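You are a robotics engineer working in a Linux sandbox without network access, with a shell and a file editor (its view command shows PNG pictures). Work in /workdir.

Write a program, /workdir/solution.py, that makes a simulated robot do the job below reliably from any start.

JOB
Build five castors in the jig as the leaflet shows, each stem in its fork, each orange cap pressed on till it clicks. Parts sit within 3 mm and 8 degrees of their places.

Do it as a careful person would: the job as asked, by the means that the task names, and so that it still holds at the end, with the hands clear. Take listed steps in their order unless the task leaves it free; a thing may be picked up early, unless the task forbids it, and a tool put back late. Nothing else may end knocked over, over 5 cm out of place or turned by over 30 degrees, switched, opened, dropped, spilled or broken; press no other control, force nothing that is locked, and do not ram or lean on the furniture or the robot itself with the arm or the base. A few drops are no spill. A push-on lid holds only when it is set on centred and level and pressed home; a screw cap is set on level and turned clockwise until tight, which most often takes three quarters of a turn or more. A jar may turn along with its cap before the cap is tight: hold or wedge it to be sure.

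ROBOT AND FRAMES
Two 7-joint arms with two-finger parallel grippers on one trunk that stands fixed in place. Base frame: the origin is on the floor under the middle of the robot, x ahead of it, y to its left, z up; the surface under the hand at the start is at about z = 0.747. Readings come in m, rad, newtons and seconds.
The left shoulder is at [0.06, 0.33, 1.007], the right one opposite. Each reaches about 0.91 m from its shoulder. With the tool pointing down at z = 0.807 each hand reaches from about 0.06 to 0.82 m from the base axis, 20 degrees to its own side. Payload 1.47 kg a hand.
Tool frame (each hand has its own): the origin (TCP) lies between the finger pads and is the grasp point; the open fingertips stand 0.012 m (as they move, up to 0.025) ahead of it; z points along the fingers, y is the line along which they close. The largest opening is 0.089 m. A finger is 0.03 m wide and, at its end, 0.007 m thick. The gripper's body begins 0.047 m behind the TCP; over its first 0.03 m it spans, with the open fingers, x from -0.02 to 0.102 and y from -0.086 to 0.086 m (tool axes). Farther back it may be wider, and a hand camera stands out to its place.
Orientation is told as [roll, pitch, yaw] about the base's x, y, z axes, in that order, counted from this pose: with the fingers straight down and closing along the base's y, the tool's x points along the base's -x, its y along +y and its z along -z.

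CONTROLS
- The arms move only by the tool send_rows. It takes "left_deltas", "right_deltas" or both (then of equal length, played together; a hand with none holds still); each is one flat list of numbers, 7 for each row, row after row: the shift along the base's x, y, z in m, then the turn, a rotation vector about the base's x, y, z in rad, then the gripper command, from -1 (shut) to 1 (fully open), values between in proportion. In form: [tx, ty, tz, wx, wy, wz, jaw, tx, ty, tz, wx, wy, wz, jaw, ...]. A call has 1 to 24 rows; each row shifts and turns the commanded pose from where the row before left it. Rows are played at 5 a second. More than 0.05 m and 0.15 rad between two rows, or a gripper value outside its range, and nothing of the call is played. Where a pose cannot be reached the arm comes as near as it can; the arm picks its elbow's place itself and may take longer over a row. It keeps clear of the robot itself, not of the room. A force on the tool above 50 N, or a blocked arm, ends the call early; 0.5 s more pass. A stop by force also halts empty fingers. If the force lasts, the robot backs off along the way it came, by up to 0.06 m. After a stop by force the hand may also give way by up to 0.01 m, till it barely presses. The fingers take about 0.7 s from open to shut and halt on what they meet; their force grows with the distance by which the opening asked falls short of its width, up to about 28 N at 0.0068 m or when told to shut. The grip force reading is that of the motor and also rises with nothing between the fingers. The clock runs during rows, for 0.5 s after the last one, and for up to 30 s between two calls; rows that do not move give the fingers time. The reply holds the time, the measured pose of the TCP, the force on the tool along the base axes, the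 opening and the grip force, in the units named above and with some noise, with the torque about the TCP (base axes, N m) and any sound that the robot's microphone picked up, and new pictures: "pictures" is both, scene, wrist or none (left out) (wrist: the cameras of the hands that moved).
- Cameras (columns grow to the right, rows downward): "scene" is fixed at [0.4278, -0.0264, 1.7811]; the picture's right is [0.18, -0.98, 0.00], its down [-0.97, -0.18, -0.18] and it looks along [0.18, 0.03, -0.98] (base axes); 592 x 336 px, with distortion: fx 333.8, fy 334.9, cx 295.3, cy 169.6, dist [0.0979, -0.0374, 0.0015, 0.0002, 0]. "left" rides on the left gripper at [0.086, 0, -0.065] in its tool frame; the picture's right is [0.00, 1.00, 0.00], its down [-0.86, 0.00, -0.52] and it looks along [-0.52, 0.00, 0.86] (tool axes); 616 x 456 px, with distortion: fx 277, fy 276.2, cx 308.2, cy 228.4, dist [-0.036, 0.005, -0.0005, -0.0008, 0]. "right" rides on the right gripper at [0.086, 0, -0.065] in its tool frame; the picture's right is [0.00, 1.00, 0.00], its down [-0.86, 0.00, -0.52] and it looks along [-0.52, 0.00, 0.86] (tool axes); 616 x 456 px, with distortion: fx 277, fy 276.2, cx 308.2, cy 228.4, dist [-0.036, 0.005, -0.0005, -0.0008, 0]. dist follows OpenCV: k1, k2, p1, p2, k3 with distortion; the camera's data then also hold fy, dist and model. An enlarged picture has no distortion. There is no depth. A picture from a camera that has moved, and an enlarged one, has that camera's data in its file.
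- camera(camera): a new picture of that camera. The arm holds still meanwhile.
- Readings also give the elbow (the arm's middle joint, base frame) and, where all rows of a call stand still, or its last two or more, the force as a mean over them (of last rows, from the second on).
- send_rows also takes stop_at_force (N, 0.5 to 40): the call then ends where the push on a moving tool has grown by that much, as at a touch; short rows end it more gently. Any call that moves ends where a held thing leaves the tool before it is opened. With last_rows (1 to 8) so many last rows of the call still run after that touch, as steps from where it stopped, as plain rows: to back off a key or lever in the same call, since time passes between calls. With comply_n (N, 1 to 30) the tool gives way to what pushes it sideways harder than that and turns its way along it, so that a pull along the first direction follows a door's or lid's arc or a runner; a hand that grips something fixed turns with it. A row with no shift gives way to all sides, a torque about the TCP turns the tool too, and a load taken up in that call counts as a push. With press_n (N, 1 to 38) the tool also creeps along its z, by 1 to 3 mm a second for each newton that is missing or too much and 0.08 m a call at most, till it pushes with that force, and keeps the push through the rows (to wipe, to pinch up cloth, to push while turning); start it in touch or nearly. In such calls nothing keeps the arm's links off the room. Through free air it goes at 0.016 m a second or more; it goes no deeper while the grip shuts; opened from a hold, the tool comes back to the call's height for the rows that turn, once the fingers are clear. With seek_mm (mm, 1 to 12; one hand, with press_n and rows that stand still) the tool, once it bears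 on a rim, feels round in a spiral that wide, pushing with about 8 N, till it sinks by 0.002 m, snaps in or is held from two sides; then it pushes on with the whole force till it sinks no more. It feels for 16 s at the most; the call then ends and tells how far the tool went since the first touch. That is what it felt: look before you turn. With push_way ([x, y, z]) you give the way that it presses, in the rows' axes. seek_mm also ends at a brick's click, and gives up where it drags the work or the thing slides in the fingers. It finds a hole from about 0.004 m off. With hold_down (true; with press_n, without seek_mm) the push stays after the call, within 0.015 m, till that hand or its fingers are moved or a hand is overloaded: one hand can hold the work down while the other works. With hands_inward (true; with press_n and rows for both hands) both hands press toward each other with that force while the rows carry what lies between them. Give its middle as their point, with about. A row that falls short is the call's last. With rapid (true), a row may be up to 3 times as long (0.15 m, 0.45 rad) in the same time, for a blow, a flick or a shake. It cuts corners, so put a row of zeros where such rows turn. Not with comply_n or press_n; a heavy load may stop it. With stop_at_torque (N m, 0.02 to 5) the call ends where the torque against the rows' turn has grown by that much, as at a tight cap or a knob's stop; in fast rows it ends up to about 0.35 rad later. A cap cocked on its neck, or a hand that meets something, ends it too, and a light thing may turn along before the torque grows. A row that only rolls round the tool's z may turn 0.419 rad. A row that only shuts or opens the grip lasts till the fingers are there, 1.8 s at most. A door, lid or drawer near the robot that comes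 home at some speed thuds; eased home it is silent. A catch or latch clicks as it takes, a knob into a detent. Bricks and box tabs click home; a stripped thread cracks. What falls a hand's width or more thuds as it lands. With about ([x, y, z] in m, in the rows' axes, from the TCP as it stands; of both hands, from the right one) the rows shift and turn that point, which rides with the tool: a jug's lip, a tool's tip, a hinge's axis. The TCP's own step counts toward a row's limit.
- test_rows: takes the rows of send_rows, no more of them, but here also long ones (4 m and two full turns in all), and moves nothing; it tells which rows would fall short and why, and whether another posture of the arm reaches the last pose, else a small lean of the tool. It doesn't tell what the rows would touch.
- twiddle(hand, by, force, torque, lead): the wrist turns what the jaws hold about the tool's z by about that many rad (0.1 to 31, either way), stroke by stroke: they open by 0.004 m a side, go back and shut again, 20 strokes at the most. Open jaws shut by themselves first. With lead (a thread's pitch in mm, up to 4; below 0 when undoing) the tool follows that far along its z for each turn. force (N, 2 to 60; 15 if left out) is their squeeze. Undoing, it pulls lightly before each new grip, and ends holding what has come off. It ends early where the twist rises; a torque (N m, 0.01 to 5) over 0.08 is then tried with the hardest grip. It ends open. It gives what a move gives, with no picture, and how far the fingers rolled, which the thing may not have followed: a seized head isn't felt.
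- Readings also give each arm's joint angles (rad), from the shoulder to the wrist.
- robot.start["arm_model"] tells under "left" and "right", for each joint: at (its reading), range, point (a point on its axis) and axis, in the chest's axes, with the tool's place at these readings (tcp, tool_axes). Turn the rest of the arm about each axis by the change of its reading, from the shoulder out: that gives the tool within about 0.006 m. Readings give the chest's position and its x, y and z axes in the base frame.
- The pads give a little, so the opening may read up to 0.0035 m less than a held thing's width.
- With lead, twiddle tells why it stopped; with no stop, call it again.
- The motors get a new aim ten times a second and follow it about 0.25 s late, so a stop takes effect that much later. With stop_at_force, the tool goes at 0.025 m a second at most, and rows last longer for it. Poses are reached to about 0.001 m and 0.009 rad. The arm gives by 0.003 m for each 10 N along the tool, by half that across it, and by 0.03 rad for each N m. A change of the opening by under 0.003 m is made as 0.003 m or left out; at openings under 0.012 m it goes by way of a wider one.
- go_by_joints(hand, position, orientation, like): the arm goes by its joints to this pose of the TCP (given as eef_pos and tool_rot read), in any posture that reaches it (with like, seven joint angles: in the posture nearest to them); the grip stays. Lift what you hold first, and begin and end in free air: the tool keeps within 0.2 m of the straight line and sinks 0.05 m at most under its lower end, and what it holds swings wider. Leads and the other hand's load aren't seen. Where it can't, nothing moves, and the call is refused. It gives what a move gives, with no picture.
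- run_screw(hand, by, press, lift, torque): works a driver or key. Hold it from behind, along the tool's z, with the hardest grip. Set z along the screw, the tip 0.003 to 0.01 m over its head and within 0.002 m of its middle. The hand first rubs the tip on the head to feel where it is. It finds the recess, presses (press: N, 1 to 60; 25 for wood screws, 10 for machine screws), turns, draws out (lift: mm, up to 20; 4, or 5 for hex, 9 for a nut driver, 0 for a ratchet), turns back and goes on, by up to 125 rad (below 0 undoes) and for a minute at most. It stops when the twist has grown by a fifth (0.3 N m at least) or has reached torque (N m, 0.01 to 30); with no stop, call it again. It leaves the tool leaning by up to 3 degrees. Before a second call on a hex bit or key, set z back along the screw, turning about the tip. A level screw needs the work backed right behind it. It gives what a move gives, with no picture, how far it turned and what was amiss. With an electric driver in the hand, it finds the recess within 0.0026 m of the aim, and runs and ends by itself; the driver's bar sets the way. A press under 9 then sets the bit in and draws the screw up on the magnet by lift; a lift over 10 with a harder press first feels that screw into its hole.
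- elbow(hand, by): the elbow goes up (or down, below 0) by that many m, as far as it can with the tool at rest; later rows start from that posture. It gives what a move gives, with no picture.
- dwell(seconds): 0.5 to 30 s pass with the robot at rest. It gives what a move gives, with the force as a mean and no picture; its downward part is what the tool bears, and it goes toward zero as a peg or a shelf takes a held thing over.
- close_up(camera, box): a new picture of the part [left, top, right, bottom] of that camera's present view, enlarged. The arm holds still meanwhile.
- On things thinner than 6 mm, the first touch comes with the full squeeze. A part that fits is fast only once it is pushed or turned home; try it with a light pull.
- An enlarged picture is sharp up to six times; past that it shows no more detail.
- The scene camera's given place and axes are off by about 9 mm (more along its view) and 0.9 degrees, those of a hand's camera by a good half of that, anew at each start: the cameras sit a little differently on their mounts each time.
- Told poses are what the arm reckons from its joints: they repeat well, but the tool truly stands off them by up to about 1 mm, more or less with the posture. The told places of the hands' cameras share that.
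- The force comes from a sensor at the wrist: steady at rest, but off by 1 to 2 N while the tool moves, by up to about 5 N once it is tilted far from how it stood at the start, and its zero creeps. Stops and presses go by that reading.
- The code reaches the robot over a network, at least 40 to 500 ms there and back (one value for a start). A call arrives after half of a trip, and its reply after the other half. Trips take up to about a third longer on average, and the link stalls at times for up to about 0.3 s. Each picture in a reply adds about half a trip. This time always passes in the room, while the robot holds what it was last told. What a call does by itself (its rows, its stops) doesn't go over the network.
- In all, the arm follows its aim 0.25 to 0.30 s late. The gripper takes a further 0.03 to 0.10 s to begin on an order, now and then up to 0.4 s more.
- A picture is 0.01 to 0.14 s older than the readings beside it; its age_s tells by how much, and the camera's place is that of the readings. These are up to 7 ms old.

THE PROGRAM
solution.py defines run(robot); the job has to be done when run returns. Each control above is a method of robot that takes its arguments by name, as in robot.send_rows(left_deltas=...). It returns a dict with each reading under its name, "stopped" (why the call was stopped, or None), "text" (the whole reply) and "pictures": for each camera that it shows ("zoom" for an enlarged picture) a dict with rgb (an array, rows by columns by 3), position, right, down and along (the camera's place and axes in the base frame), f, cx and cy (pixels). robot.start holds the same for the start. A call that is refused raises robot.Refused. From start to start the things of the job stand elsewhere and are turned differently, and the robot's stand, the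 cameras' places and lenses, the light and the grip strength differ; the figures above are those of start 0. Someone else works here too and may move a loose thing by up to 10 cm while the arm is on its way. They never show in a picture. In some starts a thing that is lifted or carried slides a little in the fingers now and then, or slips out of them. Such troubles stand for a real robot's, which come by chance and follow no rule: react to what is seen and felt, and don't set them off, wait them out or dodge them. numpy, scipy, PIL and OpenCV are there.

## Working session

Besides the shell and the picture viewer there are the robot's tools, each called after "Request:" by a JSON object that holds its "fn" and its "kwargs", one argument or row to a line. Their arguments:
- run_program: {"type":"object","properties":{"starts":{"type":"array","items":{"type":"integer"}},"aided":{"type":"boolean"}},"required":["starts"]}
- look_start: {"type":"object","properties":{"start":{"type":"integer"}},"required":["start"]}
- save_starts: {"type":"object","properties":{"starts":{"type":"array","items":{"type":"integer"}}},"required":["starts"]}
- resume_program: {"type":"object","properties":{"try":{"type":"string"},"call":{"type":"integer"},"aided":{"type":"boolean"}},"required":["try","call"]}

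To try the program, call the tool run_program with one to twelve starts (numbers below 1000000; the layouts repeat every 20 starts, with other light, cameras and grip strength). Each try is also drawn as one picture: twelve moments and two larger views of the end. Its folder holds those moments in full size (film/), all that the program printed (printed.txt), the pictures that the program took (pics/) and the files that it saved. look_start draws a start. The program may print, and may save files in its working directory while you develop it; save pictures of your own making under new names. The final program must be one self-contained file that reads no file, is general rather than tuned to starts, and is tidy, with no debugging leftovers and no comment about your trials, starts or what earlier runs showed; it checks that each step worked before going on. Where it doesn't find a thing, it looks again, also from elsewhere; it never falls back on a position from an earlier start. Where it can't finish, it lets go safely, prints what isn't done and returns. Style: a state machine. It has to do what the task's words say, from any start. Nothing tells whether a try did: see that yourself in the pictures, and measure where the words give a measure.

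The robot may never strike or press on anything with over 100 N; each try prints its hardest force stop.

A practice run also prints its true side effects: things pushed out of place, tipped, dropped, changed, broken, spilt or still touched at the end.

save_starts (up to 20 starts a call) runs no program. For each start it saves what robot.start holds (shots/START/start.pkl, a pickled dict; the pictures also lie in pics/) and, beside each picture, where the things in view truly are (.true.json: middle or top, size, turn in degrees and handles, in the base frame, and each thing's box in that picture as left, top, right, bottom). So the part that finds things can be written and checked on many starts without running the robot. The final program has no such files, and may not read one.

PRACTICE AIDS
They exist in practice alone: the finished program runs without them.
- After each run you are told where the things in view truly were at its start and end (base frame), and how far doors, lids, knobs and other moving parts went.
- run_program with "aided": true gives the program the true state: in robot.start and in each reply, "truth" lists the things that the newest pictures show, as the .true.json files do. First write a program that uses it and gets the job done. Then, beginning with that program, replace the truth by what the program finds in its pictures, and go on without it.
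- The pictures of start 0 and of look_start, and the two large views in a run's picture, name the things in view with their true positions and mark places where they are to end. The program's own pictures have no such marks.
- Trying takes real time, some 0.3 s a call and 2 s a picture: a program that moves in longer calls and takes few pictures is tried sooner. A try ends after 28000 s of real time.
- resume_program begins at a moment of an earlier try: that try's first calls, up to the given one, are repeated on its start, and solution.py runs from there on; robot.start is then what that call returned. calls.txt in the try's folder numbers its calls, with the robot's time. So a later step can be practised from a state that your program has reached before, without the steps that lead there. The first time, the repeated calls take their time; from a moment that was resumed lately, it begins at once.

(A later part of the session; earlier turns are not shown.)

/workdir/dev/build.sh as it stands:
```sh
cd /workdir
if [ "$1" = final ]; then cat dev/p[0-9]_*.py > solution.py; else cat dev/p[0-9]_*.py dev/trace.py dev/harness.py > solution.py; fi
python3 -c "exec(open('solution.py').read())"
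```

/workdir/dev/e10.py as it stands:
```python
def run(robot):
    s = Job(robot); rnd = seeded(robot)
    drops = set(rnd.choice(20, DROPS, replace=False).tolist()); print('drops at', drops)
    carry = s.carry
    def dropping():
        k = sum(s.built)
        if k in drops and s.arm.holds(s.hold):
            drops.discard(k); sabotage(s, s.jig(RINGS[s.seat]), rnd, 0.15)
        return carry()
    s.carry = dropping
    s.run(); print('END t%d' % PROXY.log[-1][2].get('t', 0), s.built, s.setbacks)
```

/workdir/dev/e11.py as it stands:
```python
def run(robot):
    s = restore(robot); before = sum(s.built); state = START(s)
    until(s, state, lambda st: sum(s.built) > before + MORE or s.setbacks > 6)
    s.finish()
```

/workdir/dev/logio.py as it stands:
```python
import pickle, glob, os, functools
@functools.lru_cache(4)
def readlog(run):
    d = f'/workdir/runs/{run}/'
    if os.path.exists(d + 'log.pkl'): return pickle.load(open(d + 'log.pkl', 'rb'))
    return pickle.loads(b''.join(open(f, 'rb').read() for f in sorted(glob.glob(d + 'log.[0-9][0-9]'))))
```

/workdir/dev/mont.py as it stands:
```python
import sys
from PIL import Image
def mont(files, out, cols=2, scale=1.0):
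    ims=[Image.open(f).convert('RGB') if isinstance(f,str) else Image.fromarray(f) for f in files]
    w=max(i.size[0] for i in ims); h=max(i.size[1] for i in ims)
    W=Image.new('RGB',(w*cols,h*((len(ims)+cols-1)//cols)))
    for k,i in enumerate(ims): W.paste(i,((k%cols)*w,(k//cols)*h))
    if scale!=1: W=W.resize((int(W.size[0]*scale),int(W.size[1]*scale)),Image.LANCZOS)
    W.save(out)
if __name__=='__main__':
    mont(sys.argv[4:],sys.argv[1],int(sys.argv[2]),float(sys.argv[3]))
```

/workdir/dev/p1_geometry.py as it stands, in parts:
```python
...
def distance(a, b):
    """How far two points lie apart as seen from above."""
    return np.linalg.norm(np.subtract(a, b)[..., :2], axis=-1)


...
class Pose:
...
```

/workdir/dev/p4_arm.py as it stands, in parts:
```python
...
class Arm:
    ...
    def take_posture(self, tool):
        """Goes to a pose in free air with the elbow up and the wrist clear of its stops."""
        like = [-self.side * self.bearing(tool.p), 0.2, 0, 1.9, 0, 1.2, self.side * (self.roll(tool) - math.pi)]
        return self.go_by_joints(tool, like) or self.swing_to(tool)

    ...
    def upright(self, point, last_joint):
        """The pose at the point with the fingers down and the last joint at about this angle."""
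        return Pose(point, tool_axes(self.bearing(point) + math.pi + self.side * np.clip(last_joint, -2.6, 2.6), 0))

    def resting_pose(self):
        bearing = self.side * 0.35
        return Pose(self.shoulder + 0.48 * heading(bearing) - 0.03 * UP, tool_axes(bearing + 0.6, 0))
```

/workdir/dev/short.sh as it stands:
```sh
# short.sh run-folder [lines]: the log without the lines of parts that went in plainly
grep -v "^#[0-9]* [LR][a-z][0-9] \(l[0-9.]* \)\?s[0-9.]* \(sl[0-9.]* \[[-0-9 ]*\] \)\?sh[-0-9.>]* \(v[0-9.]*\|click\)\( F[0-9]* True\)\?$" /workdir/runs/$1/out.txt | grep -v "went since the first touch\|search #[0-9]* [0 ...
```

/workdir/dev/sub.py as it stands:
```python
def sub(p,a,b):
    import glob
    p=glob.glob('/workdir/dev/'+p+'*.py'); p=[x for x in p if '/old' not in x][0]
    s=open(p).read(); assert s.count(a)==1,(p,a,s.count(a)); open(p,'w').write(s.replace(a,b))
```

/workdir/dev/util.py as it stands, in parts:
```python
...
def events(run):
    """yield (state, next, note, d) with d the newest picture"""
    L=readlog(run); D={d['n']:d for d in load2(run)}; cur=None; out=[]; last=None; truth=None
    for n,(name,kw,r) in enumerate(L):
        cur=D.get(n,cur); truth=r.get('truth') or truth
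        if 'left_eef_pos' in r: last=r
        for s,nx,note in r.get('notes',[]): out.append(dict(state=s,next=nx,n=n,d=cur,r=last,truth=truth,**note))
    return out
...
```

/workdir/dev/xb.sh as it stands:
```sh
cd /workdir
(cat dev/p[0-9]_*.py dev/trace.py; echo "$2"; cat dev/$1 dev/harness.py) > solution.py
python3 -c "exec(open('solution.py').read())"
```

Request:
{"fn": "run_program", "kwargs": {
  "starts": [92,93,94,95,96,97],
  "aided": true
}}

```text
start 92: the program ran to its end; ended at 1416 s after 652 calls; force stops 0; side effects: none; picture: runs/033_start92/film.png
truly, at the start (base frame, m): axle wheel middle [0.495, 0.163, 0.777], turned -90.0 degrees; castor body middle [0.496, -0.218, 0.767], turned -180.0 degrees; plain wheel middle [0.493, 0.241, 0.756], turned -86.0 degrees; axle wheel middle [0.567, 0.171, 0.777], turned -96.0 degrees; castor body middle [0.576, -0.218, 0.767], turned -180.0 degrees; plain wheel middle [0.563, 0.245, 0.756], turned -97.0 degrees; axle wheel middle [0.656, 0.16, 0.777], turned -100.0 degrees; castor body middle [0.656, -0.218, 0.767], turned -180.0 degrees; plain wheel middle [0.645, 0.25, 0.756], turned -96.0 degrees; axle wheel middle [0.742, 0.155, 0.777], turned -87.0 degrees; castor body middle [0.736, -0.218, 0.767], turned -180.0 degrees; plain wheel middle [0.734, 0.223, 0.756], turned -89.0 degrees; axle wheel middle [0.81, 0.175, 0.777], turned -94.0 degrees; castor body middle [0.816, -0.218, 0.767], turned -180.0 degrees; plain wheel middle [0.807, 0.248, 0.756], turned -76.0 degrees; axle cap middle [0.544, -0.29, 0.753], turned -105.0 degrees
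truly, at the end (base frame, m): axle wheel middle [0.506, -0.105, 0.781], turned -107.0 degrees; castor body middle [0.526, 0.067, 0.777], turned -90.0 degrees; plain wheel middle [0.506, -0.105, 0.794], turned -79.0 degrees; axle wheel middle [0.611, -0.062, 0.781], turned -109.0 degrees; castor body middle [0.63, 0.024, 0.777], turned -91.0 degrees; plain wheel middle [0.611, -0.062, 0.794], turned -82.0 degrees; axle wheel middle [0.505, 0.066, 0.781], turned 28.0 degrees; castor body middle [0.526, -0.018, 0.777], turned -90.0 degrees; plain wheel middle [0.505, -0.02, 0.794], turned -97.0 degrees; axle wheel middle [0.506, -0.02, 0.781], turned -109.0 degrees; castor body middle [0.631, -0.061, 0.777], turned -90.0 degrees; plain wheel middle [0.61, 0.023, 0.794], turned -87.0 degrees; axle wheel middle [0.61, 0.023, 0.781], turned -107.0 degrees; castor body middle [0.526, -0.103, 0.777], turned -90.0 degrees; plain wheel middle [0.505, 0.065, 0.794], turned -70.0 degrees; axle cap middle [0.505, 0.066, 0.808], turned -60.0 degrees

start 93: the program ran to its end; ended at 1556 s after 686 calls; force stops 0; side effects: none; picture: runs/033_start93/film.png
truly, at the start (base frame, m): axle wheel middle [0.498, 0.164, 0.777], turned -88.0 degrees; castor body middle [0.496, -0.218, 0.767], turned -180.0 degrees; plain wheel middle [0.489, 0.249, 0.756], turned -86.0 degrees; axle wheel middle [0.586, 0.176, 0.777], turned -84.0 degrees; castor body middle [0.576, -0.218, 0.767], turned -180.0 degrees; plain wheel middle [0.573, 0.251, 0.756], turned -85.0 degrees; axle wheel middle [0.667, 0.177, 0.777], turned -91.0 degrees; castor body middle [0.656, -0.218, 0.767], turned -180.0 degrees; plain wheel middle [0.659, 0.248, 0.756], turned -93.0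 degrees; axle wheel middle [0.745, 0.152, 0.777], turned -89.0 degrees; castor body middle [0.736, -0.218, 0.767], turned -180.0 degrees; plain wheel middle [0.735, 0.238, 0.756], turned -91.0 degrees; axle wheel middle [0.815, 0.163, 0.777], turned -90.0 degrees; castor body middle [0.816, -0.218, 0.767], turned -180.0 degrees; plain wheel middle [0.818, 0.245, 0.756], turned -91.0 degrees; axle cap middle [0.522, -0.293, 0.753], turned -107.0 degrees
truly, at the end (base frame, m): axle wheel middle [0.505, 0.066, 0.781], turned -41.0 degrees; castor body middle [0.526, -0.104, 0.777], turned -90.0 degrees; plain wheel middle [0.506, -0.105, 0.794], turned -79.0 degrees; axle wheel middle [0.505, -0.105, 0.781], turned -108.0 degrees; castor body middle [0.526, 0.067, 0.777], turned -90.0 degrees; plain wheel middle [0.611, -0.062, 0.794], turned -85.0 degrees; axle wheel middle [0.61, -0.062, 0.781], turned -114.0 degrees; castor body middle [0.631, 0.024, 0.777], turned -90.0 degrees; plain wheel middle [0.505, -0.02, 0.794], turned -93.0 degrees; axle wheel middle [0.61, 0.023, 0.781], turned 70.0 degrees; castor body middle [0.525, -0.018, 0.777], turned -90.0 degrees; plain wheel middle [0.611, 0.023, 0.794], turned -91.0 degrees; axle wheel middle [0.505, -0.02, 0.781], turned -106.0 degrees; castor body middle [0.631, -0.061, 0.777], turned -90.0 degrees; plain wheel middle [0.505, 0.065, 0.794], turned -75.0 degrees; axle cap middle [0.505, 0.066, 0.808], turned -70.0 degrees

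start 94: the program ran to its end; ended at 2275 s after 963 calls; force stops 0; side effects: none; picture: runs/033_start94/film.png
truly, at the start (base frame, m): axle wheel middle [0.501, 0.169, 0.777], turned -84.0 degrees; castor body middle [0.496, -0.218, 0.767], turned -180.0 degrees; plain wheel middle [0.497, 0.24, 0.756], turned -93.0 degrees; axle wheel middle [0.585, 0.153, 0.777], turned -92.0 degrees; castor body middle [0.576, -0.218, 0.767], turned -180.0 degrees; plain wheel middle [0.576, 0.221, 0.756], turned -93.0 degrees; axle wheel middle [0.663, 0.166, 0.777], turned -100.0 degrees; castor body middle [0.656, -0.218, 0.767], turned -180.0 degrees; plain wheel middle [0.661, 0.244, 0.756], turned -90.0 degrees; axle wheel middle [0.743, 0.159, 0.777], turned -93.0 degrees; castor body middle [0.736, -0.218, 0.767], turned -180.0 degrees; plain wheel middle [0.737, 0.229, 0.756], turned -89.0 degrees; axle wheel middle [0.815, 0.163, 0.777], turned -90.0 degrees; castor body middle [0.816, -0.218, 0.767], turned -180.0 degrees; plain wheel middle [0.809, 0.239, 0.756], turned -100.0 degrees; axle cap middle [0.495, -0.29, 0.753], turned -76.0 degrees
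truly, at the end (base frame, m): axle wheel middle [0.506, -0.105, 0.781], turned -107.0 degrees; castor body middle [0.525, 0.067, 0.777], turned -90.0 degrees; plain wheel middle [0.506, -0.104, 0.794], turned -86.0 degrees; axle wheel middle [0.611, -0.062, 0.781], turned -105.0 degrees; castor body middle [0.526, -0.103, 0.777], turned -90.0 degrees; plain wheel middle [0.611, -0.062, 0.794], turned -85.0 degrees; axle wheel middle [0.505, -0.02, 0.781], turned -119.0 degrees; castor body middle [0.631, 0.024, 0.777], turned -90.0 degrees; plain wheel middle [0.505, 0.066, 0.794], turned 121.0 degrees; axle wheel middle [0.611, 0.023, 0.781], turned -105.0 degrees; castor body middle [0.525, -0.018, 0.777], turned -89.0 degrees; plain wheel middle [0.505, -0.02, 0.794], turned -88.0 degrees; axle wheel middle [0.505, 0.066, 0.781], turned 123.0 degrees; castor body middle [0.631, -0.061, 0.777], turned -90.0 degrees; plain wheel middle [0.611, 0.023, 0.794], turned -90.0 degrees; axle cap middle [0.505, 0.066, 0.808], turned -61.0 degrees

start 95: the program ran to its end; ended at 1607 s after 712 calls; force stops 0; side effects: none; picture: runs/033_start95/film.png
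truly, at the start (base frame, m): axle wheel middle [0.499, 0.166, 0.777], turned -94.0 degrees; castor body middle [0.496, -0.218, 0.767], turned -180.0 degrees; plain wheel middle [0.499, 0.242, 0.756], turned -91.0 degrees; axle wheel middle [0.573, 0.159, 0.777], turned -85.0 degrees; castor body middle [0.576, -0.218, 0.767], turned -180.0 degrees; plain wheel middle [0.586, 0.239, 0.756], turned -100.0 degrees; axle wheel middle [0.663, 0.152, 0.777], turned -89.0 degrees; castor body middle [0.656, -0.218, 0.767], turned -180.0 degrees; plain wheel middle [0.664, 0.241, 0.756], turned -92.0 degrees; axle wheel middle [0.739, 0.167, 0.777], turned -85.0 degrees; castor body middle [0.736, -0.218, 0.767], turned -180.0 degrees; plain wheel middle [0.747, 0.243, 0.756], turned -89.0 degrees; axle wheel middle [0.815, 0.163, 0.777], turned -90.0 degrees; castor body middle [0.816, -0.218, 0.767], turned -180.0 degrees; plain wheel middle [0.815, 0.243, 0.756], turned -90.0 degrees; axle cap middle [0.504, -0.305, 0.753], turned -98.0 degrees
truly, at the end (base frame, m): axle wheel middle [0.506, -0.105, 0.781], turned -106.0 degrees; castor body middle [0.526, 0.067, 0.777], turned -91.0 degrees; plain wheel middle [0.506, -0.105, 0.794], turned -83.0 degrees; axle wheel middle [0.611, -0.062, 0.781], turned -92.0 degrees; castor body middle [0.631, 0.024, 0.777], turned -91.0 degrees; plain wheel middle [0.611, -0.062, 0.794], turned -100.0 degrees; axle wheel middle [0.505, -0.02, 0.781], turned -110.0 degrees; castor body middle [0.525, -0.018, 0.777], turned -90.0 degrees; plain wheel middle [0.505, -0.02, 0.794], turned -92.0 degrees; axle wheel middle [0.61, 0.022, 0.781], turned -133.0 degrees; castor body middle [0.631, -0.061, 0.777], turned -89.0 degrees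; plain wheel middle [0.61, 0.022, 0.794], turned -89.0 degrees; axle wheel middle [0.505, 0.065, 0.781], turned -99.0 degrees; castor body middle [0.526, -0.104, 0.777], turned -91.0 degrees; plain wheel middle [0.505, 0.066, 0.794], turned -83.0 degrees; axle cap middle [0.505, 0.065, 0.808], turned -60.0 degrees

start 96: the program ran to its end; ended at 1647 s after 731 calls; force stops 0; side effects: none; picture: runs/033_start96/film.png
truly, at the start (base frame, m): axle wheel middle [0.505, 0.163, 0.777], turned -96.0 degrees; castor body middle [0.496, -0.218, 0.767], turned -180.0 degrees; plain wheel middle [0.508, 0.237, 0.756], turned -88.0 degrees; axle wheel middle [0.577, 0.171, 0.777], turned -89.0 degrees; castor body middle [0.576, -0.218, 0.767], turned -180.0 degrees; plain wheel middle [0.575, 0.243, 0.756], turned -90.0 degrees; axle wheel middle [0.652, 0.176, 0.777], turned -93.0 degrees; castor body middle [0.656, -0.218, 0.767], turned -180.0 degrees; plain wheel middle [0.65, 0.247, 0.756], turned -91.0 degrees; axle wheel middle [0.733, 0.17, 0.777], turned -94.0 degrees; castor body middle [0.736, -0.218, 0.767], turned -180.0 degrees; plain wheel middle [0.723, 0.25, 0.756], turned -92.0 degrees; axle wheel middle [0.803, 0.176, 0.777], turned -88.0 degrees; castor body middle [0.816, -0.218, 0.767], turned -180.0 degrees; plain wheel middle [0.799, 0.245, 0.756], turned -96.0 degrees; axle cap middle [0.536, -0.288, 0.753], turned -85.0 degrees
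truly, at the end (base frame, m): axle wheel middle [0.505, 0.065, 0.781], turned 109.0 degrees; castor body middle [0.526, 0.067, 0.777], turned -91.0 degrees; plain wheel middle [0.505, -0.106, 0.794], turned -80.0 degrees; axle wheel middle [0.505, -0.105, 0.781], turned -120.0 degrees; castor body middle [0.631, 0.025, 0.777], turned -90.0 degrees; plain wheel middle [0.61, -0.062, 0.794], turned -78.0 degrees; axle wheel middle [0.61, -0.062, 0.781], turned -108.0 degrees; castor body middle [0.526, -0.018, 0.777], turned -90.0 degrees; plain wheel middle [0.505, -0.019, 0.794], turned -87.0 degrees; axle wheel middle [0.505, -0.019, 0.781], turned -116.0 degrees; castor body middle [0.631, -0.061, 0.777], turned -89.0 degrees; plain wheel middle [0.61, 0.023, 0.794], turned -93.0 degrees; axle wheel middle [0.61, 0.023, 0.781], turned -94.0 degrees; castor body middle [0.526, -0.104, 0.777], turned -90.0 degrees; plain wheel middle [0.506, 0.065, 0.794], turned -89.0 degrees; axle cap middle [0.505, -0.105, 0.808], turned 90.0 degrees

start 97: the program ran to its end; ended at 6592 s after 1847 calls; force stops 0; side effects: cs wheel1 on the floor; picture: runs/033_start97/film.png
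truly, at the start (base frame, m): axle wheel middle [0.486, 0.16, 0.777], turned -91.0 degrees; castor body middle [0.496, -0.218, 0.767], turned -180.0 degrees; plain wheel middle [0.5, 0.249, 0.756], turned -83.0 degrees; axle wheel middle [0.585, 0.167, 0.777], turned -93.0 degrees; castor body middle [0.576, -0.218, 0.767], turned -180.0 degrees; plain wheel middle [0.572, 0.248, 0.756], turned -87.0 degrees; axle wheel middle [0.663, 0.165, 0.777], turned -89.0 degrees; castor body middle [0.656, -0.218, 0.767], turned -180.0 degrees; plain wheel middle [0.656, 0.237, 0.756], turned -85.0 degrees; axle wheel middle [0.74, 0.166, 0.777], turned -85.0 degrees; castor body middle [0.736, -0.218, 0.767], turned -180.0 degrees; plain wheel middle [0.733, 0.246, 0.756], turned -85.0 degrees; axle wheel middle [0.81, 0.159, 0.777], turned -88.0 degrees; castor body middle [0.816, -0.218, 0.767], turned -180.0 degrees; plain wheel middle [0.806, 0.241, 0.756], turned -87.0 degrees; axle cap middle [0.528, -0.301, 0.753], turned -98.0 degrees
truly, at the end (base frame, m): axle wheel middle [0.505, -0.104, 0.781], turned -116.0 degrees; castor body middle [0.525, 0.067, 0.777], turned -90.0 degrees; plain wheel middle [-0.004, 1.167, 0.008], turned -89.0 degrees; axle wheel middle [0.611, -0.062, 0.781], turned 156.0 degrees; castor body middle [0.631, 0.025, 0.777], turned -91.0 degrees; plain wheel middle [0.506, -0.105, 0.794], turned -87.0 degrees; axle wheel middle [0.505, -0.02, 0.781], turned -111.0 degrees; castor body middle [0.525, -0.018, 0.777], turned -90.0 degrees; plain wheel middle [0.611, -0.062, 0.794], turned -77.0 degrees; axle wheel middle [0.61, 0.023, 0.781], turned -96.0 degrees; castor body middle [0.631, -0.061, 0.777], turned -90.0 degrees;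 plain wheel middle [0.505, -0.02, 0.794], turned -84.0 degrees; axle wheel middle [0.505, 0.066, 0.781], turned -104.0 degrees; castor body middle [0.526, -0.103, 0.777], turned -90.0 degrees; plain wheel middle [0.61, 0.023, 0.794], turned -64.0 degrees; axle cap middle [0.528, -0.301, 0.753], turned -98.0 degrees
```

```bash
cd /workdir; cat > dev/brief.sh <<'E'
cd /workdir
for d in runs/$1_start*; do echo "== $d clicks $(grep -c 'click$\| True$' $d/out.txt)"; grep -E "^DROP|^END|^review|Not done|^(cap|body|axle wheel|plain wheel):|Trace|Error" $d/out.txt | grep -v "slipped out" | cut -c1-70 | tr '\n' ';'; echo; done
E
sh dev/brief.sh 033
```

```text
== runs/033_start92 clicks 5
DROP axle wheel #101 [536  18 879];DROP body #226 [ 499 -130  860];DROP plain wheel #406 [581 123 850];review 0.81/0.4 0.81/0.5 0.82/1.1 0.64/0.4 0.80/1.5;END t1415 [4, 4, 4, 4, 4] 3;
== runs/033_start93 clicks 5
DROP axle wheel #53 [502 -13 882];axle wheel: laid down, to be taken anew;axle wheel: it is not where it was;DROP axle wheel #191 [488 -31 881];DROP body #288 [502   8 860];review 0.82/0.3 0.72/0.9 0.69/1.2 0.67/0.9 0.79/1.2;END t1556 [4, 4, 4, 4, 4] 6;
== runs/033_start94 clicks 4
axle wheel: laid down, to be taken anew;DROP body #234 [ 498 -143  861];body: laid down, to be taken anew;DROP plain wheel #602 [524  10 850];plain wheel: laid down, to be taken anew;DROP cap #881 [ 720 -249  854];Not done: castor 1 lacks its cap;END t2274 [3, 4, 4, 4, 4] 13;
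== runs/033_start95 clicks 5
DROP axle wheel #53 [502  62 879];DROP axle wheel #155 [649  67 880];DROP cap #531 [ 598 -177  853];cap: laid down, to be taken anew;review 0.87/0.3 0.65/0.3 0.81/1.0 0.84/0.5 0.90/0.9;END t1607 [4, 4, 4, 4, 4] 5;
== runs/033_start96 clicks 5
DROP axle wheel #53 [505 -76 880];DROP axle wheel #198 [683  81 881];DROP cap #477 [507  48 853];cap: laid down, to be taken anew;cap: laid down, to be taken anew;review 0.87/1.5 0.82/0.4 0.80/0.8 0.73/0.9 0.91/0.8;END t1646 [4, 4, 4, 4, 4] 9;
== runs/033_start97 clicks 0
DROP axle wheel #77 [602  11 880];DROP body #359 [524 -43 858];DROP plain wheel #473 [503  55 852];plain wheel: it is not where it was;plain wheel: it is not where it was;Not done: castor 1 lacks its cap;Not done: castor 2 lacks its cap;Not done: castor 3 lacks its plain wheel, cap;Not done: castor 4 lacks its cap;Not done: castor 5 lacks its cap;END t6591 [3, 3, 2, 3, 3] 8;
```

```bash
cd /workdir; grep -v "went since" runs/033_start94/out.txt | cut -c1-140 | sed -n '/DROP cap/,$p' | grep -v "search #[0-9]* [0-9]*$"; sh dev/short.sh 033_start97 400 | sed -n '/DROP plain/,$p' | head -8; cp $(ls runs/033_start94/film/*.png | tail -1) /tmp/a.png
```

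```text
DROP cap #881 [ 720 -249  854]
cap: it slipped out of the fingers
   #917 t2136.2 heard: thud | stopped (left hand): the held thing left the tool; the commanded pose is now the measured one
   #888 Rc0 l2.98 w22 s0.86 t179 z-0.5 hand over #918 CARRY
cap: it slipped out of the fingers
Not done: castor 1 lacks its cap
END t2274 [3, 4, 4, 4, 4] 13
DROP plain wheel #473 [503  55 852]
plain wheel: it slipped out of the fingers
  search #476 0045 [505  65]
  inspect #485 [505  65] p[531  50 798] t55 s0.36 |  
  search #488 0045 [ 537 -114] [533  40] [607 110]
  inspect #497 [ 537 -114] p[513 -99 780] t29 s0.40 |  
  inspect #507 [533  40] p[530  28 819] t67 s0.35 |  
  inspect #517 [607 110] p[636 115 765] t74 s0.29 |  
```

View /tmp/a.png

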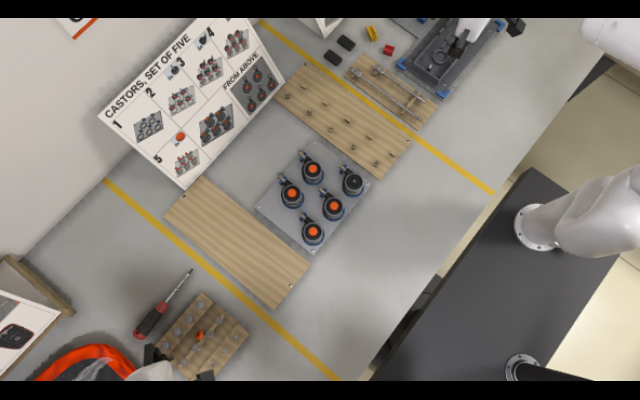

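```bash
cd /workdir/dev; PYTHONPATH=. python3 - <<'E'
from sub import sub
sub('p6_', '''        keeper.take_posture(keeper.resting_pose())
''', '''        keeper.take_posture(keeper.upright(point + [0, keeper.side * 0.05, 0], keeper.joints[6]))
''')
E
python3 - <<'E'
from util import *
for run in sorted(glob.glob('/workdir/runs/02[0367]_*')+glob.glob('/workdir/runs/03[23]_*')):
    run=run.split('/')[-1]; kind=None; st=None; pend=None
    for n,(a,kw,r) in enumerate(readlog(run)):
        if 'held thing left' in str(r.get('stopped')):
            h='left' if '(left' in r['stopped'] else 'right'
            if pend: print(*pend)
            pend=[run,n,kind,st,np.round(np.array(r[h+'_eef_pos'])*1e3).astype(int)]
        for s,nx,note in r.get('notes',[]):
            kind=note['kind']; st=nx
            if pend and nx=='GRIP' and (note['pose'][1][2,2]<0.99 or distance(note['pose'][0],pend[-1]/1e3)<0.12): print(*pend,'->',np.round(note['pose'][0]*1e3).astype(int),round(Pose(*note['pose']).tilt,1)); pend=None
    if pend: print(*pend)
E
```

```text
020_start45 125 axle wheel CARRY [610  24 878] -> [735  59 765] 2.1
020_start47 73 axle wheel CARRY [589  51 878] -> [568 136 756] 0.0
020_start47 513 cap CARRY [ 706 -241  853] -> [ 770 -232  754] 0.0
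020_start50 199 body CARRY [ 502 -208  807] -> [ 494 -200  768] 0.0
023_start58 51 axle wheel CARRY [504  19 878] -> [500 129 757] 0.1
023_start58 199 body CARRY [599 -65 858] -> [ 594 -108  765] 0.3
023_start58 502 cap CARRY [ 642 -120  852]
023_start59 180 body CARRY [ 591 -121  859] -> [ 627 -159  761] 2.8
023_start59 377 body CARRY [ 714 -176  857] -> [ 701 -222  763] 0.3
023_start59 510 plain wheel CARRY [679 142 849] -> [719 211 756] 0.0
026_start64 129 axle wheel CARRY [611  24 879] -> [629  38 765] 0.0
026_start65 51 axle wheel CARRY [ 505 -105  876] -> [506 -87 765] 0.0
026_start65 334 plain wheel CARRY [556  70 850] -> [594 161 756] 0.0
026_start65 441 cap CARRY [ 589 -211  851] -> [ 588 -292  754] 0.0
026_start68 95 axle wheel CARRY [505 -21 877] -> [542  13 776] 1.6
026_start68 121 axle wheel PUT_DOWN [377 -61 890] -> [392 -70 748] 0.0
027_start70 241 body CARRY [ 746 -183  861] -> [ 792 -190  763] 0.5
027_start70 297 plain wheel CARRY [494 170 851] -> [500 240 756] 0.0
027_start71 103 axle wheel CARRY [611 -63 878] -> [ 592 -162  772] 2.0
027_start71 142 axle wheel HAND_OVER [418 -68 940] -> [348  23 749] 0.0
033_start94 149 axle wheel CARRY [629 106 881] -> [693 114 765] 1.6
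033_start94 282 body CARRY [ 577 -200  859] -> [ 580 -217  773] 0.3
033_start94 388 body CARRY [ 586 -176  868] -> [ 605 -138  764] 2.8
033_start94 755 cap CARRY [ 613 -294  851] -> [ 617 -277  754] 0.0
033_start94 917 cap HAND_OVER [510 487 973]
033_start96 505 cap PUT_DOWN [374 -60 843] -> [377 -29 749] 1.5
033_start97 149 axle wheel CARRY [505 -20 878] -> [548  22 775] 1.0
033_start97 176 axle wheel CARRY [550 -14 882] -> [553   3 762] 0.1
```

```bash
cd /workdir/dev; python3 rb3.py 032_start86 299 e11.py 'MORE = 0; START = lambda s: State.CHOOSE'
```

```text
(299, 'inspect', 'CHOOSE') [1, 1, 1, 1, 1] body right
```

Request:
{"fn": "resume_program", "kwargs": {
  "try": "032_start86",
  "call": 299,
  "aided": true
}}

```text
start 86: the program ran to its end; ended at 947 s after 44 calls; force stops 0; side effects: none; picture: runs/034_start86/film.png
truly, at the start (base frame, m): axle wheel middle [0.503, 0.153, 0.777], turned -91.0 degrees; castor body middle [0.496, -0.218, 0.767], turned -180.0 degrees; plain wheel middle [0.5, 0.239, 0.756], turned -92.0 degrees; axle wheel middle [0.573, 0.153, 0.777], turned -89.0 degrees; castor body middle [0.576, -0.218, 0.767], turned -180.0 degrees; plain wheel middle [0.57, 0.242, 0.756], turned -99.0 degrees; axle wheel middle [0.67, 0.162, 0.777], turned -90.0 degrees; castor body middle [0.656, -0.218, 0.767], turned -180.0 degrees; plain wheel middle [0.66, 0.238, 0.756], turned -94.0 degrees; axle wheel middle [0.747, 0.16, 0.777], turned -85.0 degrees; castor body middle [0.736, -0.218, 0.767], turned -180.0 degrees; plain wheel middle [0.734, 0.24, 0.756], turned -72.0 degrees; axle wheel middle [0.815, 0.163, 0.777], turned -90.0 degrees; castor body middle [0.816, -0.218, 0.767], turned -180.0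 degrees; plain wheel middle [0.816, 0.252, 0.756], turned -84.0 degrees; axle cap middle [0.543, -0.291, 0.753], turned -102.0 degrees
truly, at the end (base frame, m): axle wheel middle [0.506, -0.105, 0.781], turned -114.0 degrees; castor body middle [0.526, -0.103, 0.777], turned -89.0 degrees; plain wheel middle [0.5, 0.239, 0.756], turned -92.0 degrees; axle wheel middle [0.61, -0.063, 0.781], turned -104.0 degrees; castor body middle [0.576, -0.218, 0.767], turned -180.0 degrees; plain wheel middle [0.57, 0.242, 0.756], turned -99.0 degrees; axle wheel middle [0.505, -0.02, 0.781], turned -112.0 degrees; castor body middle [0.656, -0.218, 0.767], turned -180.0 degrees; plain wheel middle [0.66, 0.238, 0.756], turned -94.0 degrees; axle wheel middle [0.61, 0.023, 0.781], turned -100.0 degrees; castor body middle [0.736, -0.218, 0.767], turned -180.0 degrees; plain wheel middle [0.734, 0.24, 0.756], turned -72.0 degrees; axle wheel middle [0.505, 0.065, 0.781], turned -98.0 degrees; castor body middle [0.816, -0.218, 0.767], turned -180.0 degrees; plain wheel middle [0.816, 0.252, 0.756], turned -84.0 degrees; axle cap middle [0.543, -0.291, 0.753], turned -102.0 degrees
```

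```bash
cd /workdir/dev; grep -v "Not done" ../runs/034_start86/out.txt | cut -c1-150; python3 rb3.py 033_start94 888 e11.py 'MORE = 1; START = lambda s: State.CHOOSE'
```

```text
   #6 Lb0 l2.86 w11 s0.77 t165 z-17.0 hand over #33 CARRY
#6 Lb0 l2.86 w11 s0.77 t165 z-17.0 sl0.86 [-1 -1  0 -8  3  8] sh-1.4 v0.70
(888, 'approach', 'GRIP') [3, 4, 4, 4, 4] cap right
```

Request:
{"fn": "resume_program", "kwargs": {
  "try": "033_start94",
  "call": 888,
  "aided": true
}}

```text
start 94: the program ran to its end; ended at 2201 s after 42 calls; force stops 0; side effects: none; picture: runs/035_start94/film.png
truly, at the start (base frame, m): axle wheel middle [0.501, 0.169, 0.777], turned -84.0 degrees; castor body middle [0.496, -0.218, 0.767], turned -180.0 degrees; plain wheel middle [0.497, 0.24, 0.756], turned -93.0 degrees; axle wheel middle [0.585, 0.153, 0.777], turned -92.0 degrees; castor body middle [0.576, -0.218, 0.767], turned -180.0 degrees; plain wheel middle [0.576, 0.221, 0.756], turned -93.0 degrees; axle wheel middle [0.663, 0.166, 0.777], turned -100.0 degrees; castor body middle [0.656, -0.218, 0.767], turned -180.0 degrees; plain wheel middle [0.661, 0.244, 0.756], turned -90.0 degrees; axle wheel middle [0.743, 0.159, 0.777], turned -93.0 degrees; castor body middle [0.736, -0.218, 0.767], turned -180.0 degrees; plain wheel middle [0.737, 0.229, 0.756], turned -89.0 degrees; axle wheel middle [0.815, 0.163, 0.777], turned -90.0 degrees; castor body middle [0.816, -0.218, 0.767], turned -180.0 degrees; plain wheel middle [0.809, 0.239, 0.756], turned -100.0 degrees; axle cap middle [0.495, -0.29, 0.753], turned -76.0 degrees
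truly, at the end (base frame, m): axle wheel middle [0.505, -0.105, 0.781], turned -106.0 degrees; castor body middle [0.526, 0.066, 0.777], turned -89.0 degrees; plain wheel middle [0.505, -0.105, 0.794], turned -87.0 degrees; axle wheel middle [0.61, -0.062, 0.781], turned -105.0 degrees; castor body middle [0.525, -0.103, 0.777], turned -90.0 degrees; plain wheel middle [0.61, -0.061, 0.794], turned -83.0 degrees; axle wheel middle [0.506, -0.02, 0.781], turned -122.0 degrees; castor body middle [0.631, 0.024, 0.777], turned -91.0 degrees; plain wheel middle [0.564, -0.002, 0.763], turned 141.0 degrees; axle wheel middle [0.61, 0.023, 0.781], turned -103.0 degrees; castor body middle [0.526, -0.019, 0.777], turned -90.0 degrees; plain wheel middle [0.732, 0.242, 0.756], turned -89.0 degrees; axle wheel middle [0.506, 0.065, 0.781], turned 123.0 degrees; castor body middle [0.631, -0.06, 0.777], turned -90.0 degrees; plain wheel middle [0.806, 0.247, 0.756], turned -101.0 degrees; axle cap middle [0.495, -0.29, 0.753], turned -76.0 degrees
```

```bash
cd /workdir/dev; cut -c1-150 ../runs/035_start94/out.txt; python3 - <<'E'
from util import *
for run in ('034_start86','035_start94'):
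    L=readlog(run)
    for e in events(run):
        if e['state']=='hand_over':
            for n in range(e['n']-1,e['n']+3):
                a,kw,r=L[n]; h=e['hand']
                if 't' in r and h+'_eef_pos' in r: print(run,n,a,r['t'],r[h+'_eef_pos'],r[h+'_joint angles'])
E
```

```text
cap: it is not where it was
   #4 Rc0 l2.98 w22 s0.00 t179 z-0.5 CHOOSE
  search #6 0001 [ 653 -293]
#10 Rc0 l0.08 s0.90 sh1.4 v0.96 F30 True
Not done: castor 3 does not stand right in the jig
Not done: castor 4 does not stand right in the jig
review 0.91/0.5 0.93/0.6 0.00/4.2 0.02/4.3 0.87/1.3
034_start86 33 go_by_joints 923.1 [0.4173, -0.0494, 0.9231] [0.634, 0.0, 0.033, 2.171, -0.003, 0.972, -1.55]
034_start86 34 send_rows 928.5 [0.5021, -0.0977, 0.8629] [0.621, 0.227, -0.14, 2.079, 0.028, 0.834, 0.862]
034_start86 35 send_rows 929.9 [0.5094, -0.1021, 0.8576] [0.632, 0.251, -0.166, 2.061, 0.042, 0.833, 1.058]
```

```bash
cd /workdir/dev; mkdir -p old8; cp p[0-9]_*.py old8; sh xb.sh e10.py 'DROPS = 3'
```

```text
(no output)
```

Request:
{"fn": "run_program", "kwargs": {
  "starts": [98,99,100,101,102,103],
  "aided": true
}}

```text
start 98: the program ran to its end; ended at 1725 s after 692 calls; force stops 0; side effects: none; picture: runs/036_start98/film.png
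truly, at the start (base frame, m): axle wheel middle [0.503, 0.164, 0.777], turned -86.0 degrees; castor body middle [0.496, -0.218, 0.767], turned -180.0 degrees; plain wheel middle [0.484, 0.243, 0.756], turned -89.0 degrees; axle wheel middle [0.586, 0.165, 0.777], turned -89.0 degrees; castor body middle [0.576, -0.218, 0.767], turned -180.0 degrees; plain wheel middle [0.577, 0.249, 0.756], turned -86.0 degrees; axle wheel middle [0.656, 0.161, 0.777], turned -85.0 degrees; castor body middle [0.656, -0.218, 0.767], turned -180.0 degrees; plain wheel middle [0.65, 0.245, 0.756], turned -89.0 degrees; axle wheel middle [0.727, 0.167, 0.777], turned -85.0 degrees; castor body middle [0.736, -0.218, 0.767], turned -180.0 degrees; plain wheel middle [0.728, 0.25, 0.756], turned -90.0 degrees; axle wheel middle [0.808, 0.178, 0.777], turned -91.0 degrees; castor body middle [0.816, -0.218, 0.767], turned -180.0 degrees; plain wheel middle [0.806, 0.25, 0.756], turned -86.0 degrees; axle cap middle [0.499, -0.295, 0.753], turned -76.0 degrees
truly, at the end (base frame, m): axle wheel middle [0.505, -0.105, 0.781], turned -107.0 degrees; castor body middle [0.526, -0.103, 0.777], turned -90.0 degrees; plain wheel middle [0.505, -0.105, 0.794], turned -74.0 degrees; axle wheel middle [0.61, -0.062, 0.781], turned -98.0 degrees; castor body middle [0.631, -0.06, 0.777], turned -90.0 degrees; plain wheel middle [0.611, -0.062, 0.794], turned -84.0 degrees; axle wheel middle [0.506, -0.02, 0.781], turned -104.0 degrees; castor body middle [0.525, 0.067, 0.777], turned -90.0 degrees; plain wheel middle [0.506, -0.02, 0.794], turned -90.0 degrees; axle wheel middle [0.61, 0.023, 0.781], turned -102.0 degrees; castor body middle [0.631, 0.024, 0.777], turned -91.0 degrees;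 plain wheel middle [0.61, 0.023, 0.794], turned -90.0 degrees; axle wheel middle [0.505, 0.066, 0.781], turned -105.0 degrees; castor body middle [0.526, -0.018, 0.777], turned -90.0 degrees; plain wheel middle [0.505, 0.066, 0.794], turned -72.0 degrees; axle cap middle [0.505, 0.066, 0.808], turned -38.0 degrees

start 99: the program ran to its end; ended at 1333 s after 628 calls; force stops 0; side effects: none; picture: runs/036_start99/film.png
truly, at the start (base frame, m): axle wheel middle [0.5, 0.161, 0.777], turned -103.0 degrees; castor body middle [0.496, -0.218, 0.767], turned 180.0 degrees; plain wheel middle [0.483, 0.233, 0.756], turned -89.0 degrees; axle wheel middle [0.575, 0.163, 0.777], turned -90.0 degrees; castor body middle [0.576, -0.218, 0.767], turned 180.0 degrees; plain wheel middle [0.586, 0.238, 0.756], turned -98.0 degrees; axle wheel middle [0.651, 0.157, 0.777], turned -95.0 degrees; castor body middle [0.656, -0.218, 0.767], turned 180.0 degrees; plain wheel middle [0.656, 0.245, 0.756], turned -94.0 degrees; axle wheel middle [0.721, 0.164, 0.777], turned -91.0 degrees; castor body middle [0.736, -0.218, 0.767], turned 180.0 degrees; plain wheel middle [0.739, 0.248, 0.756], turned -91.0 degrees; axle wheel middle [0.804, 0.155, 0.777], turned -90.0 degrees; castor body middle [0.816, -0.218, 0.767], turned 180.0 degrees; plain wheel middle [0.82, 0.239, 0.756], turned -94.0 degrees; axle cap middle [0.54, -0.292, 0.753], turned -96.0 degrees
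truly, at the end (base frame, m): axle wheel middle [0.505, -0.104, 0.781], turned -129.0 degrees; castor body middle [0.526, 0.067, 0.777], turned -90.0 degrees; plain wheel middle [0.505, -0.104, 0.794], turned -85.0 degrees; axle wheel middle [0.61, -0.062, 0.781], turned -100.0 degrees; castor body middle [0.631, 0.024, 0.777], turned -90.0 degrees; plain wheel middle [0.61, -0.062, 0.794], turned -92.0 degrees; axle wheel middle [0.505, -0.02, 0.781], turned -117.0 degrees; castor body middle [0.526, -0.018, 0.777], turned -90.0 degrees; plain wheel middle [0.505, -0.02, 0.794], turned -94.0 degrees; axle wheel middle [0.611, 0.023, 0.781], turned -106.0 degrees; castor body middle [0.63, -0.061, 0.777], turned -90.0 degrees; plain wheel middle [0.61, 0.023, 0.794], turned -75.0 degrees; axle wheel middle [0.505, 0.065, 0.781], turned -106.0 degrees; castor body middle [0.525, -0.103, 0.777], turned -90.0 degrees; plain wheel middle [0.506, 0.065, 0.794], turned -71.0 degrees; axle cap middle [0.505, 0.065, 0.808], turned -59.0 degrees

start 100: the program ran to its end; ended at 1394 s after 672 calls; force stops 0; side effects: none; picture: runs/036_start100/film.png
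truly, at the start (base frame, m): axle wheel middle [0.5, 0.17, 0.777], turned -88.0 degrees; castor body middle [0.496, -0.218, 0.767], turned -180.0 degrees; plain wheel middle [0.501, 0.245, 0.756], turned -96.0 degrees; axle wheel middle [0.58, 0.159, 0.777], turned -102.0 degrees; castor body middle [0.576, -0.218, 0.767], turned -180.0 degrees; plain wheel middle [0.575, 0.243, 0.756], turned -90.0 degrees; axle wheel middle [0.66, 0.175, 0.777], turned -88.0 degrees; castor body middle [0.656, -0.218, 0.767], turned -180.0 degrees; plain wheel middle [0.654, 0.246, 0.756], turned -93.0 degrees; axle wheel middle [0.735, 0.163, 0.777], turned -90.0 degrees; castor body middle [0.736, -0.218, 0.767], turned -180.0 degrees; plain wheel middle [0.727, 0.248, 0.756], turned -84.0 degrees; axle wheel middle [0.815, 0.163, 0.777], turned -90.0 degrees; castor body middle [0.816, -0.218, 0.767], turned -180.0 degrees; plain wheel middle [0.802, 0.243, 0.756], turned -91.0 degrees; axle cap middle [0.515, -0.302, 0.753], turned -94.0 degrees
truly, at the end (base frame, m): axle wheel middle [0.505, -0.105, 0.781], turned -111.0 degrees; castor body middle [0.526, 0.066, 0.777], turned -90.0 degrees; plain wheel middle [0.505, -0.105, 0.794], turned 121.0 degrees; axle wheel middle [0.61, -0.062, 0.781], turned -117.0 degrees; castor body middle [0.63, 0.024, 0.777], turned -90.0 degrees; plain wheel middle [0.61, -0.062, 0.794], turned -50.0 degrees; axle wheel middle [0.505, -0.02, 0.781], turned -110.0 degrees; castor body middle [0.526, -0.018, 0.777], turned -91.0 degrees; plain wheel middle [0.506, -0.019, 0.794], turned -94.0 degrees; axle wheel middle [0.61, 0.022, 0.781], turned -102.0 degrees; castor body middle [0.631, -0.061, 0.777], turned -90.0 degrees;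 plain wheel middle [0.61, 0.022, 0.794], turned -84.0 degrees; axle wheel middle [0.506, 0.065, 0.781], turned -97.0 degrees; castor body middle [0.526, -0.104, 0.777], turned -90.0 degrees; plain wheel middle [0.505, 0.065, 0.794], turned -85.0 degrees; axle cap middle [0.506, 0.065, 0.808], turned -56.0 degrees

start 101: the program ran to its end; ended at 2128 s after 906 calls; force stops 15, the hardest at 84 N; side effects: none; picture: runs/036_start101/film.png
truly, at the start (base frame, m): axle wheel middle [0.489, 0.158, 0.777], turned -90.0 degrees; castor body middle [0.496, -0.218, 0.767], turned -180.0 degrees; plain wheel middle [0.491, 0.234, 0.756], turned -86.0 degrees; axle wheel middle [0.566, 0.164, 0.777], turned -82.0 degrees; castor body middle [0.576, -0.218, 0.767], turned -180.0 degrees; plain wheel middle [0.564, 0.251, 0.756], turned -89.0 degrees; axle wheel middle [0.64, 0.175, 0.777], turned -85.0 degrees; castor body middle [0.656, -0.218, 0.767], turned -180.0 degrees; plain wheel middle [0.663, 0.25, 0.756], turned -92.0 degrees; axle wheel middle [0.739, 0.164, 0.777], turned -91.0 degrees; castor body middle [0.736, -0.218, 0.767], turned -180.0 degrees; plain wheel middle [0.745, 0.249, 0.756], turned -82.0 degrees; axle wheel middle [0.813, 0.164, 0.777], turned -85.0 degrees; castor body middle [0.816, -0.218, 0.767], turned -180.0 degrees; plain wheel middle [0.815, 0.243, 0.756], turned -90.0 degrees; axle cap middle [0.513, -0.292, 0.753], turned -92.0 degrees
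truly, at the end (base frame, m): axle wheel middle [0.505, -0.105, 0.781], turned -123.0 degrees; castor body middle [0.526, 0.067, 0.777], turned -91.0 degrees; plain wheel middle [0.505, -0.105, 0.794], turned -95.0 degrees; axle wheel middle [0.505, 0.066, 0.781], turned 169.0 degrees; castor body middle [0.631, 0.024, 0.777], turned -90.0 degrees; plain wheel middle [0.611, -0.062, 0.794], turned -88.0 degrees; axle wheel middle [0.611, -0.062, 0.781], turned -107.0 degrees; castor body middle [0.526, -0.018, 0.777], turned -90.0 degrees; plain wheel middle [0.506, -0.02, 0.794], turned -79.0 degrees; axle wheel middle [0.506, -0.02, 0.781], turned -111.0 degrees; castor body middle [0.631, -0.061, 0.777], turned -90.0 degrees; plain wheel middle [0.611, 0.023, 0.794], turned -82.0 degrees; axle wheel middle [0.611, 0.023, 0.781], turned -93.0 degrees; castor body middle [0.524, -0.112, 0.777], turned -112.0 degrees; plain wheel middle [0.506, 0.066, 0.794], turned -81.0 degrees; axle cap middle [0.505, -0.106, 0.809], turned 141.0 degrees

start 102: the program ran to its end; ended at 1400 s after 614 calls; force stops 0; side effects: none; picture: runs/036_start102/film.png
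truly, at the start (base frame, m): axle wheel middle [0.492, 0.17, 0.777], turned -87.0 degrees; castor body middle [0.496, -0.218, 0.767], turned -180.0 degrees; plain wheel middle [0.506, 0.252, 0.756], turned -97.0 degrees; axle wheel middle [0.564, 0.152, 0.777], turned -90.0 degrees; castor body middle [0.576, -0.218, 0.767], turned -180.0 degrees; plain wheel middle [0.583, 0.237, 0.756], turned -108.0 degrees; axle wheel middle [0.643, 0.16, 0.777], turned -78.0 degrees; castor body middle [0.656, -0.218, 0.767], turned -180.0 degrees; plain wheel middle [0.655, 0.243, 0.756], turned -90.0 degrees; axle wheel middle [0.739, 0.17, 0.777], turned -96.0 degrees; castor body middle [0.736, -0.218, 0.767], turned -180.0 degrees; plain wheel middle [0.725, 0.242, 0.756], turned -93.0 degrees; axle wheel middle [0.815, 0.163, 0.777], turned -90.0 degrees; castor body middle [0.816, -0.218, 0.767], turned -180.0 degrees; plain wheel middle [0.823, 0.252, 0.756], turned -90.0 degrees; axle cap middle [0.521, -0.304, 0.753], turned -97.0 degrees
truly, at the end (base frame, m): axle wheel middle [0.505, -0.104, 0.781], turned -108.0 degrees; castor body middle [0.525, 0.067, 0.777], turned -91.0 degrees; plain wheel middle [0.505, -0.104, 0.794], turned -98.0 degrees; axle wheel middle [0.61, -0.062, 0.781], turned -112.0 degrees; castor body middle [0.631, 0.024, 0.777], turned -90.0 degrees; plain wheel middle [0.611, -0.062, 0.794], turned -101.0 degrees; axle wheel middle [0.505, -0.019, 0.781], turned -98.0 degrees; castor body middle [0.526, -0.018, 0.777], turned -91.0 degrees; plain wheel middle [0.506, -0.019, 0.794], turned -90.0 degrees; axle wheel middle [0.61, 0.023, 0.781], turned -111.0 degrees; castor body middle [0.631, -0.061, 0.777], turned -90.0 degrees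; plain wheel middle [0.61, 0.023, 0.794], turned -88.0 degrees; axle wheel middle [0.505, 0.066, 0.781], turned -97.0 degrees; castor body middle [0.525, -0.103, 0.777], turned -90.0 degrees; plain wheel middle [0.505, 0.065, 0.794], turned -91.0 degrees; axle cap middle [0.505, 0.066, 0.808], turned -58.0 degrees

start 103: the program ran to its end; ended at 1525 s after 687 calls; force stops 0; side effects: none; picture: runs/036_start103/film.png
truly, at the start (base frame, m): axle wheel middle [0.505, 0.162, 0.777], turned -97.0 degrees; castor body middle [0.496, -0.218, 0.767], turned -180.0 degrees; plain wheel middle [0.491, 0.245, 0.756], turned -83.0 degrees; axle wheel middle [0.584, 0.172, 0.777], turned -97.0 degrees; castor body middle [0.576, -0.218, 0.767], turned -180.0 degrees; plain wheel middle [0.579, 0.248, 0.756], turned -89.0 degrees; axle wheel middle [0.666, 0.166, 0.777], turned -82.0 degrees; castor body middle [0.656, -0.218, 0.767], turned -180.0 degrees; plain wheel middle [0.665, 0.246, 0.756], turned -92.0 degrees; axle wheel middle [0.74, 0.155, 0.777], turned -94.0 degrees; castor body middle [0.736, -0.218, 0.767], turned -180.0 degrees; plain wheel middle [0.737, 0.238, 0.756], turned -81.0 degrees; axle wheel middle [0.811, 0.173, 0.777], turned -92.0 degrees; castor body middle [0.816, -0.218, 0.767], turned -180.0 degrees; plain wheel middle [0.818, 0.252, 0.756], turned -95.0 degrees; axle cap middle [0.54, -0.303, 0.753], turned -89.0 degrees
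truly, at the end (base frame, m): axle wheel middle [0.505, 0.066, 0.781], turned -44.0 degrees; castor body middle [0.526, 0.067, 0.777], turned -90.0 degrees; plain wheel middle [0.505, -0.105, 0.794], turned -76.0 degrees; axle wheel middle [0.505, -0.105, 0.781], turned -126.0 degrees; castor body middle [0.631, 0.024, 0.777], turned -91.0 degrees; plain wheel middle [0.611, -0.062, 0.794], turned -33.0 degrees; axle wheel middle [0.611, -0.062, 0.781], turned -104.0 degrees; castor body middle [0.525, -0.018, 0.777], turned -90.0 degrees; plain wheel middle [0.505, -0.019, 0.794], turned -93.0 degrees; axle wheel middle [0.505, -0.019, 0.781], turned -117.0 degrees; castor body middle [0.631, -0.06, 0.777], turned -90.0 degrees; plain wheel middle [0.611, 0.023, 0.794], turned -81.0 degrees; axle wheel middle [0.61, 0.023, 0.781], turned -106.0 degrees; castor body middle [0.525, -0.104, 0.777], turned -90.0 degrees; plain wheel middle [0.506, 0.066, 0.794], turned -80.0 degrees; axle cap middle [0.505, 0.066, 0.808], turned -52.0 degrees
```

```bash
cd /workdir; sh dev/brief.sh 036; sh dev/build.sh final
```

```text
== runs/036_start100 clicks 5
DROP plain wheel #283 [504 -33 848];DROP plain wheel #331 [603  -6 850];plain wheel: laid down, to be taken anew;DROP cap #511 [610  43 851];cap: laid down, to be taken anew;review 0.95/0.5 0.83/0.1 0.88/1.0 0.85/0.4 0.89/0.4;END t1393 [4, 4, 4, 4, 4] 5;
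== runs/036_start101 clicks 5
DROP axle wheel #77 [607 -46 879];plain wheel: it is not between the fingers;DROP cap #474 [506 -18 852];cap: it is not between the fingers;cap: something is in the way;cap: something is in the way;cap: laid down, to be taken anew;DROP cap #688 [525 -40 852];cap: something is in the way;cap: laid down, to be taken anew;cap: laid down, to be taken anew;review 0.60/1.8 0.64/0.5 0.68/1.0 0.67/1.4 0.57/0.7;END t2127 [4, 4, 4, 4, 4] 14;
== runs/036_start102 clicks 5
axle wheel: it is not where it was;DROP plain wheel #362 [666 130 850];DROP cap #472 [ 596 -123  854];DROP cap #520 [ 607 -209  853];review 0.88/0.3 0.68/0.4 0.80/1.0 0.75/0.5 0.77/1.2;END t1399 [4, 4, 4, 4, 4] 4;
== runs/036_start103 clicks 5
DROP axle wheel #53 [505 -30 879];DROP plain wheel #342 [593 100 852];DROP cap #613 [ 600 -161  855];review 0.82/0.8 0.81/1.0 0.77/1.0 0.79/1.4 0.76/1.2;END t1524 [4, 4, 4, 4, 4] 7;
== runs/036_start98 clicks 5
DROP body #173 [501 -44 857];DROP body #243 [503  71 859];body: laid down, to be taken anew;DROP body #348 [590 -83 858];review 1.00/0.3 0.90/0.4 0.93/0.4 0.84/0.5 0.88/1.2;END t1725 [4, 4, 4, 4, 4] 5;
== runs/036_start99 clicks 5
DROP body #239 [ 669 -127  858];DROP plain wheel #377 [683 149 851];DROP cap #467 [609 -79 853];cap: laid down, to be taken anew;review 0.90/0.6 0.88/0.1 0.83/0.7 0.84/0.2 0.86/1.2;END t1332 [4, 4, 4, 4, 4] 4;
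```

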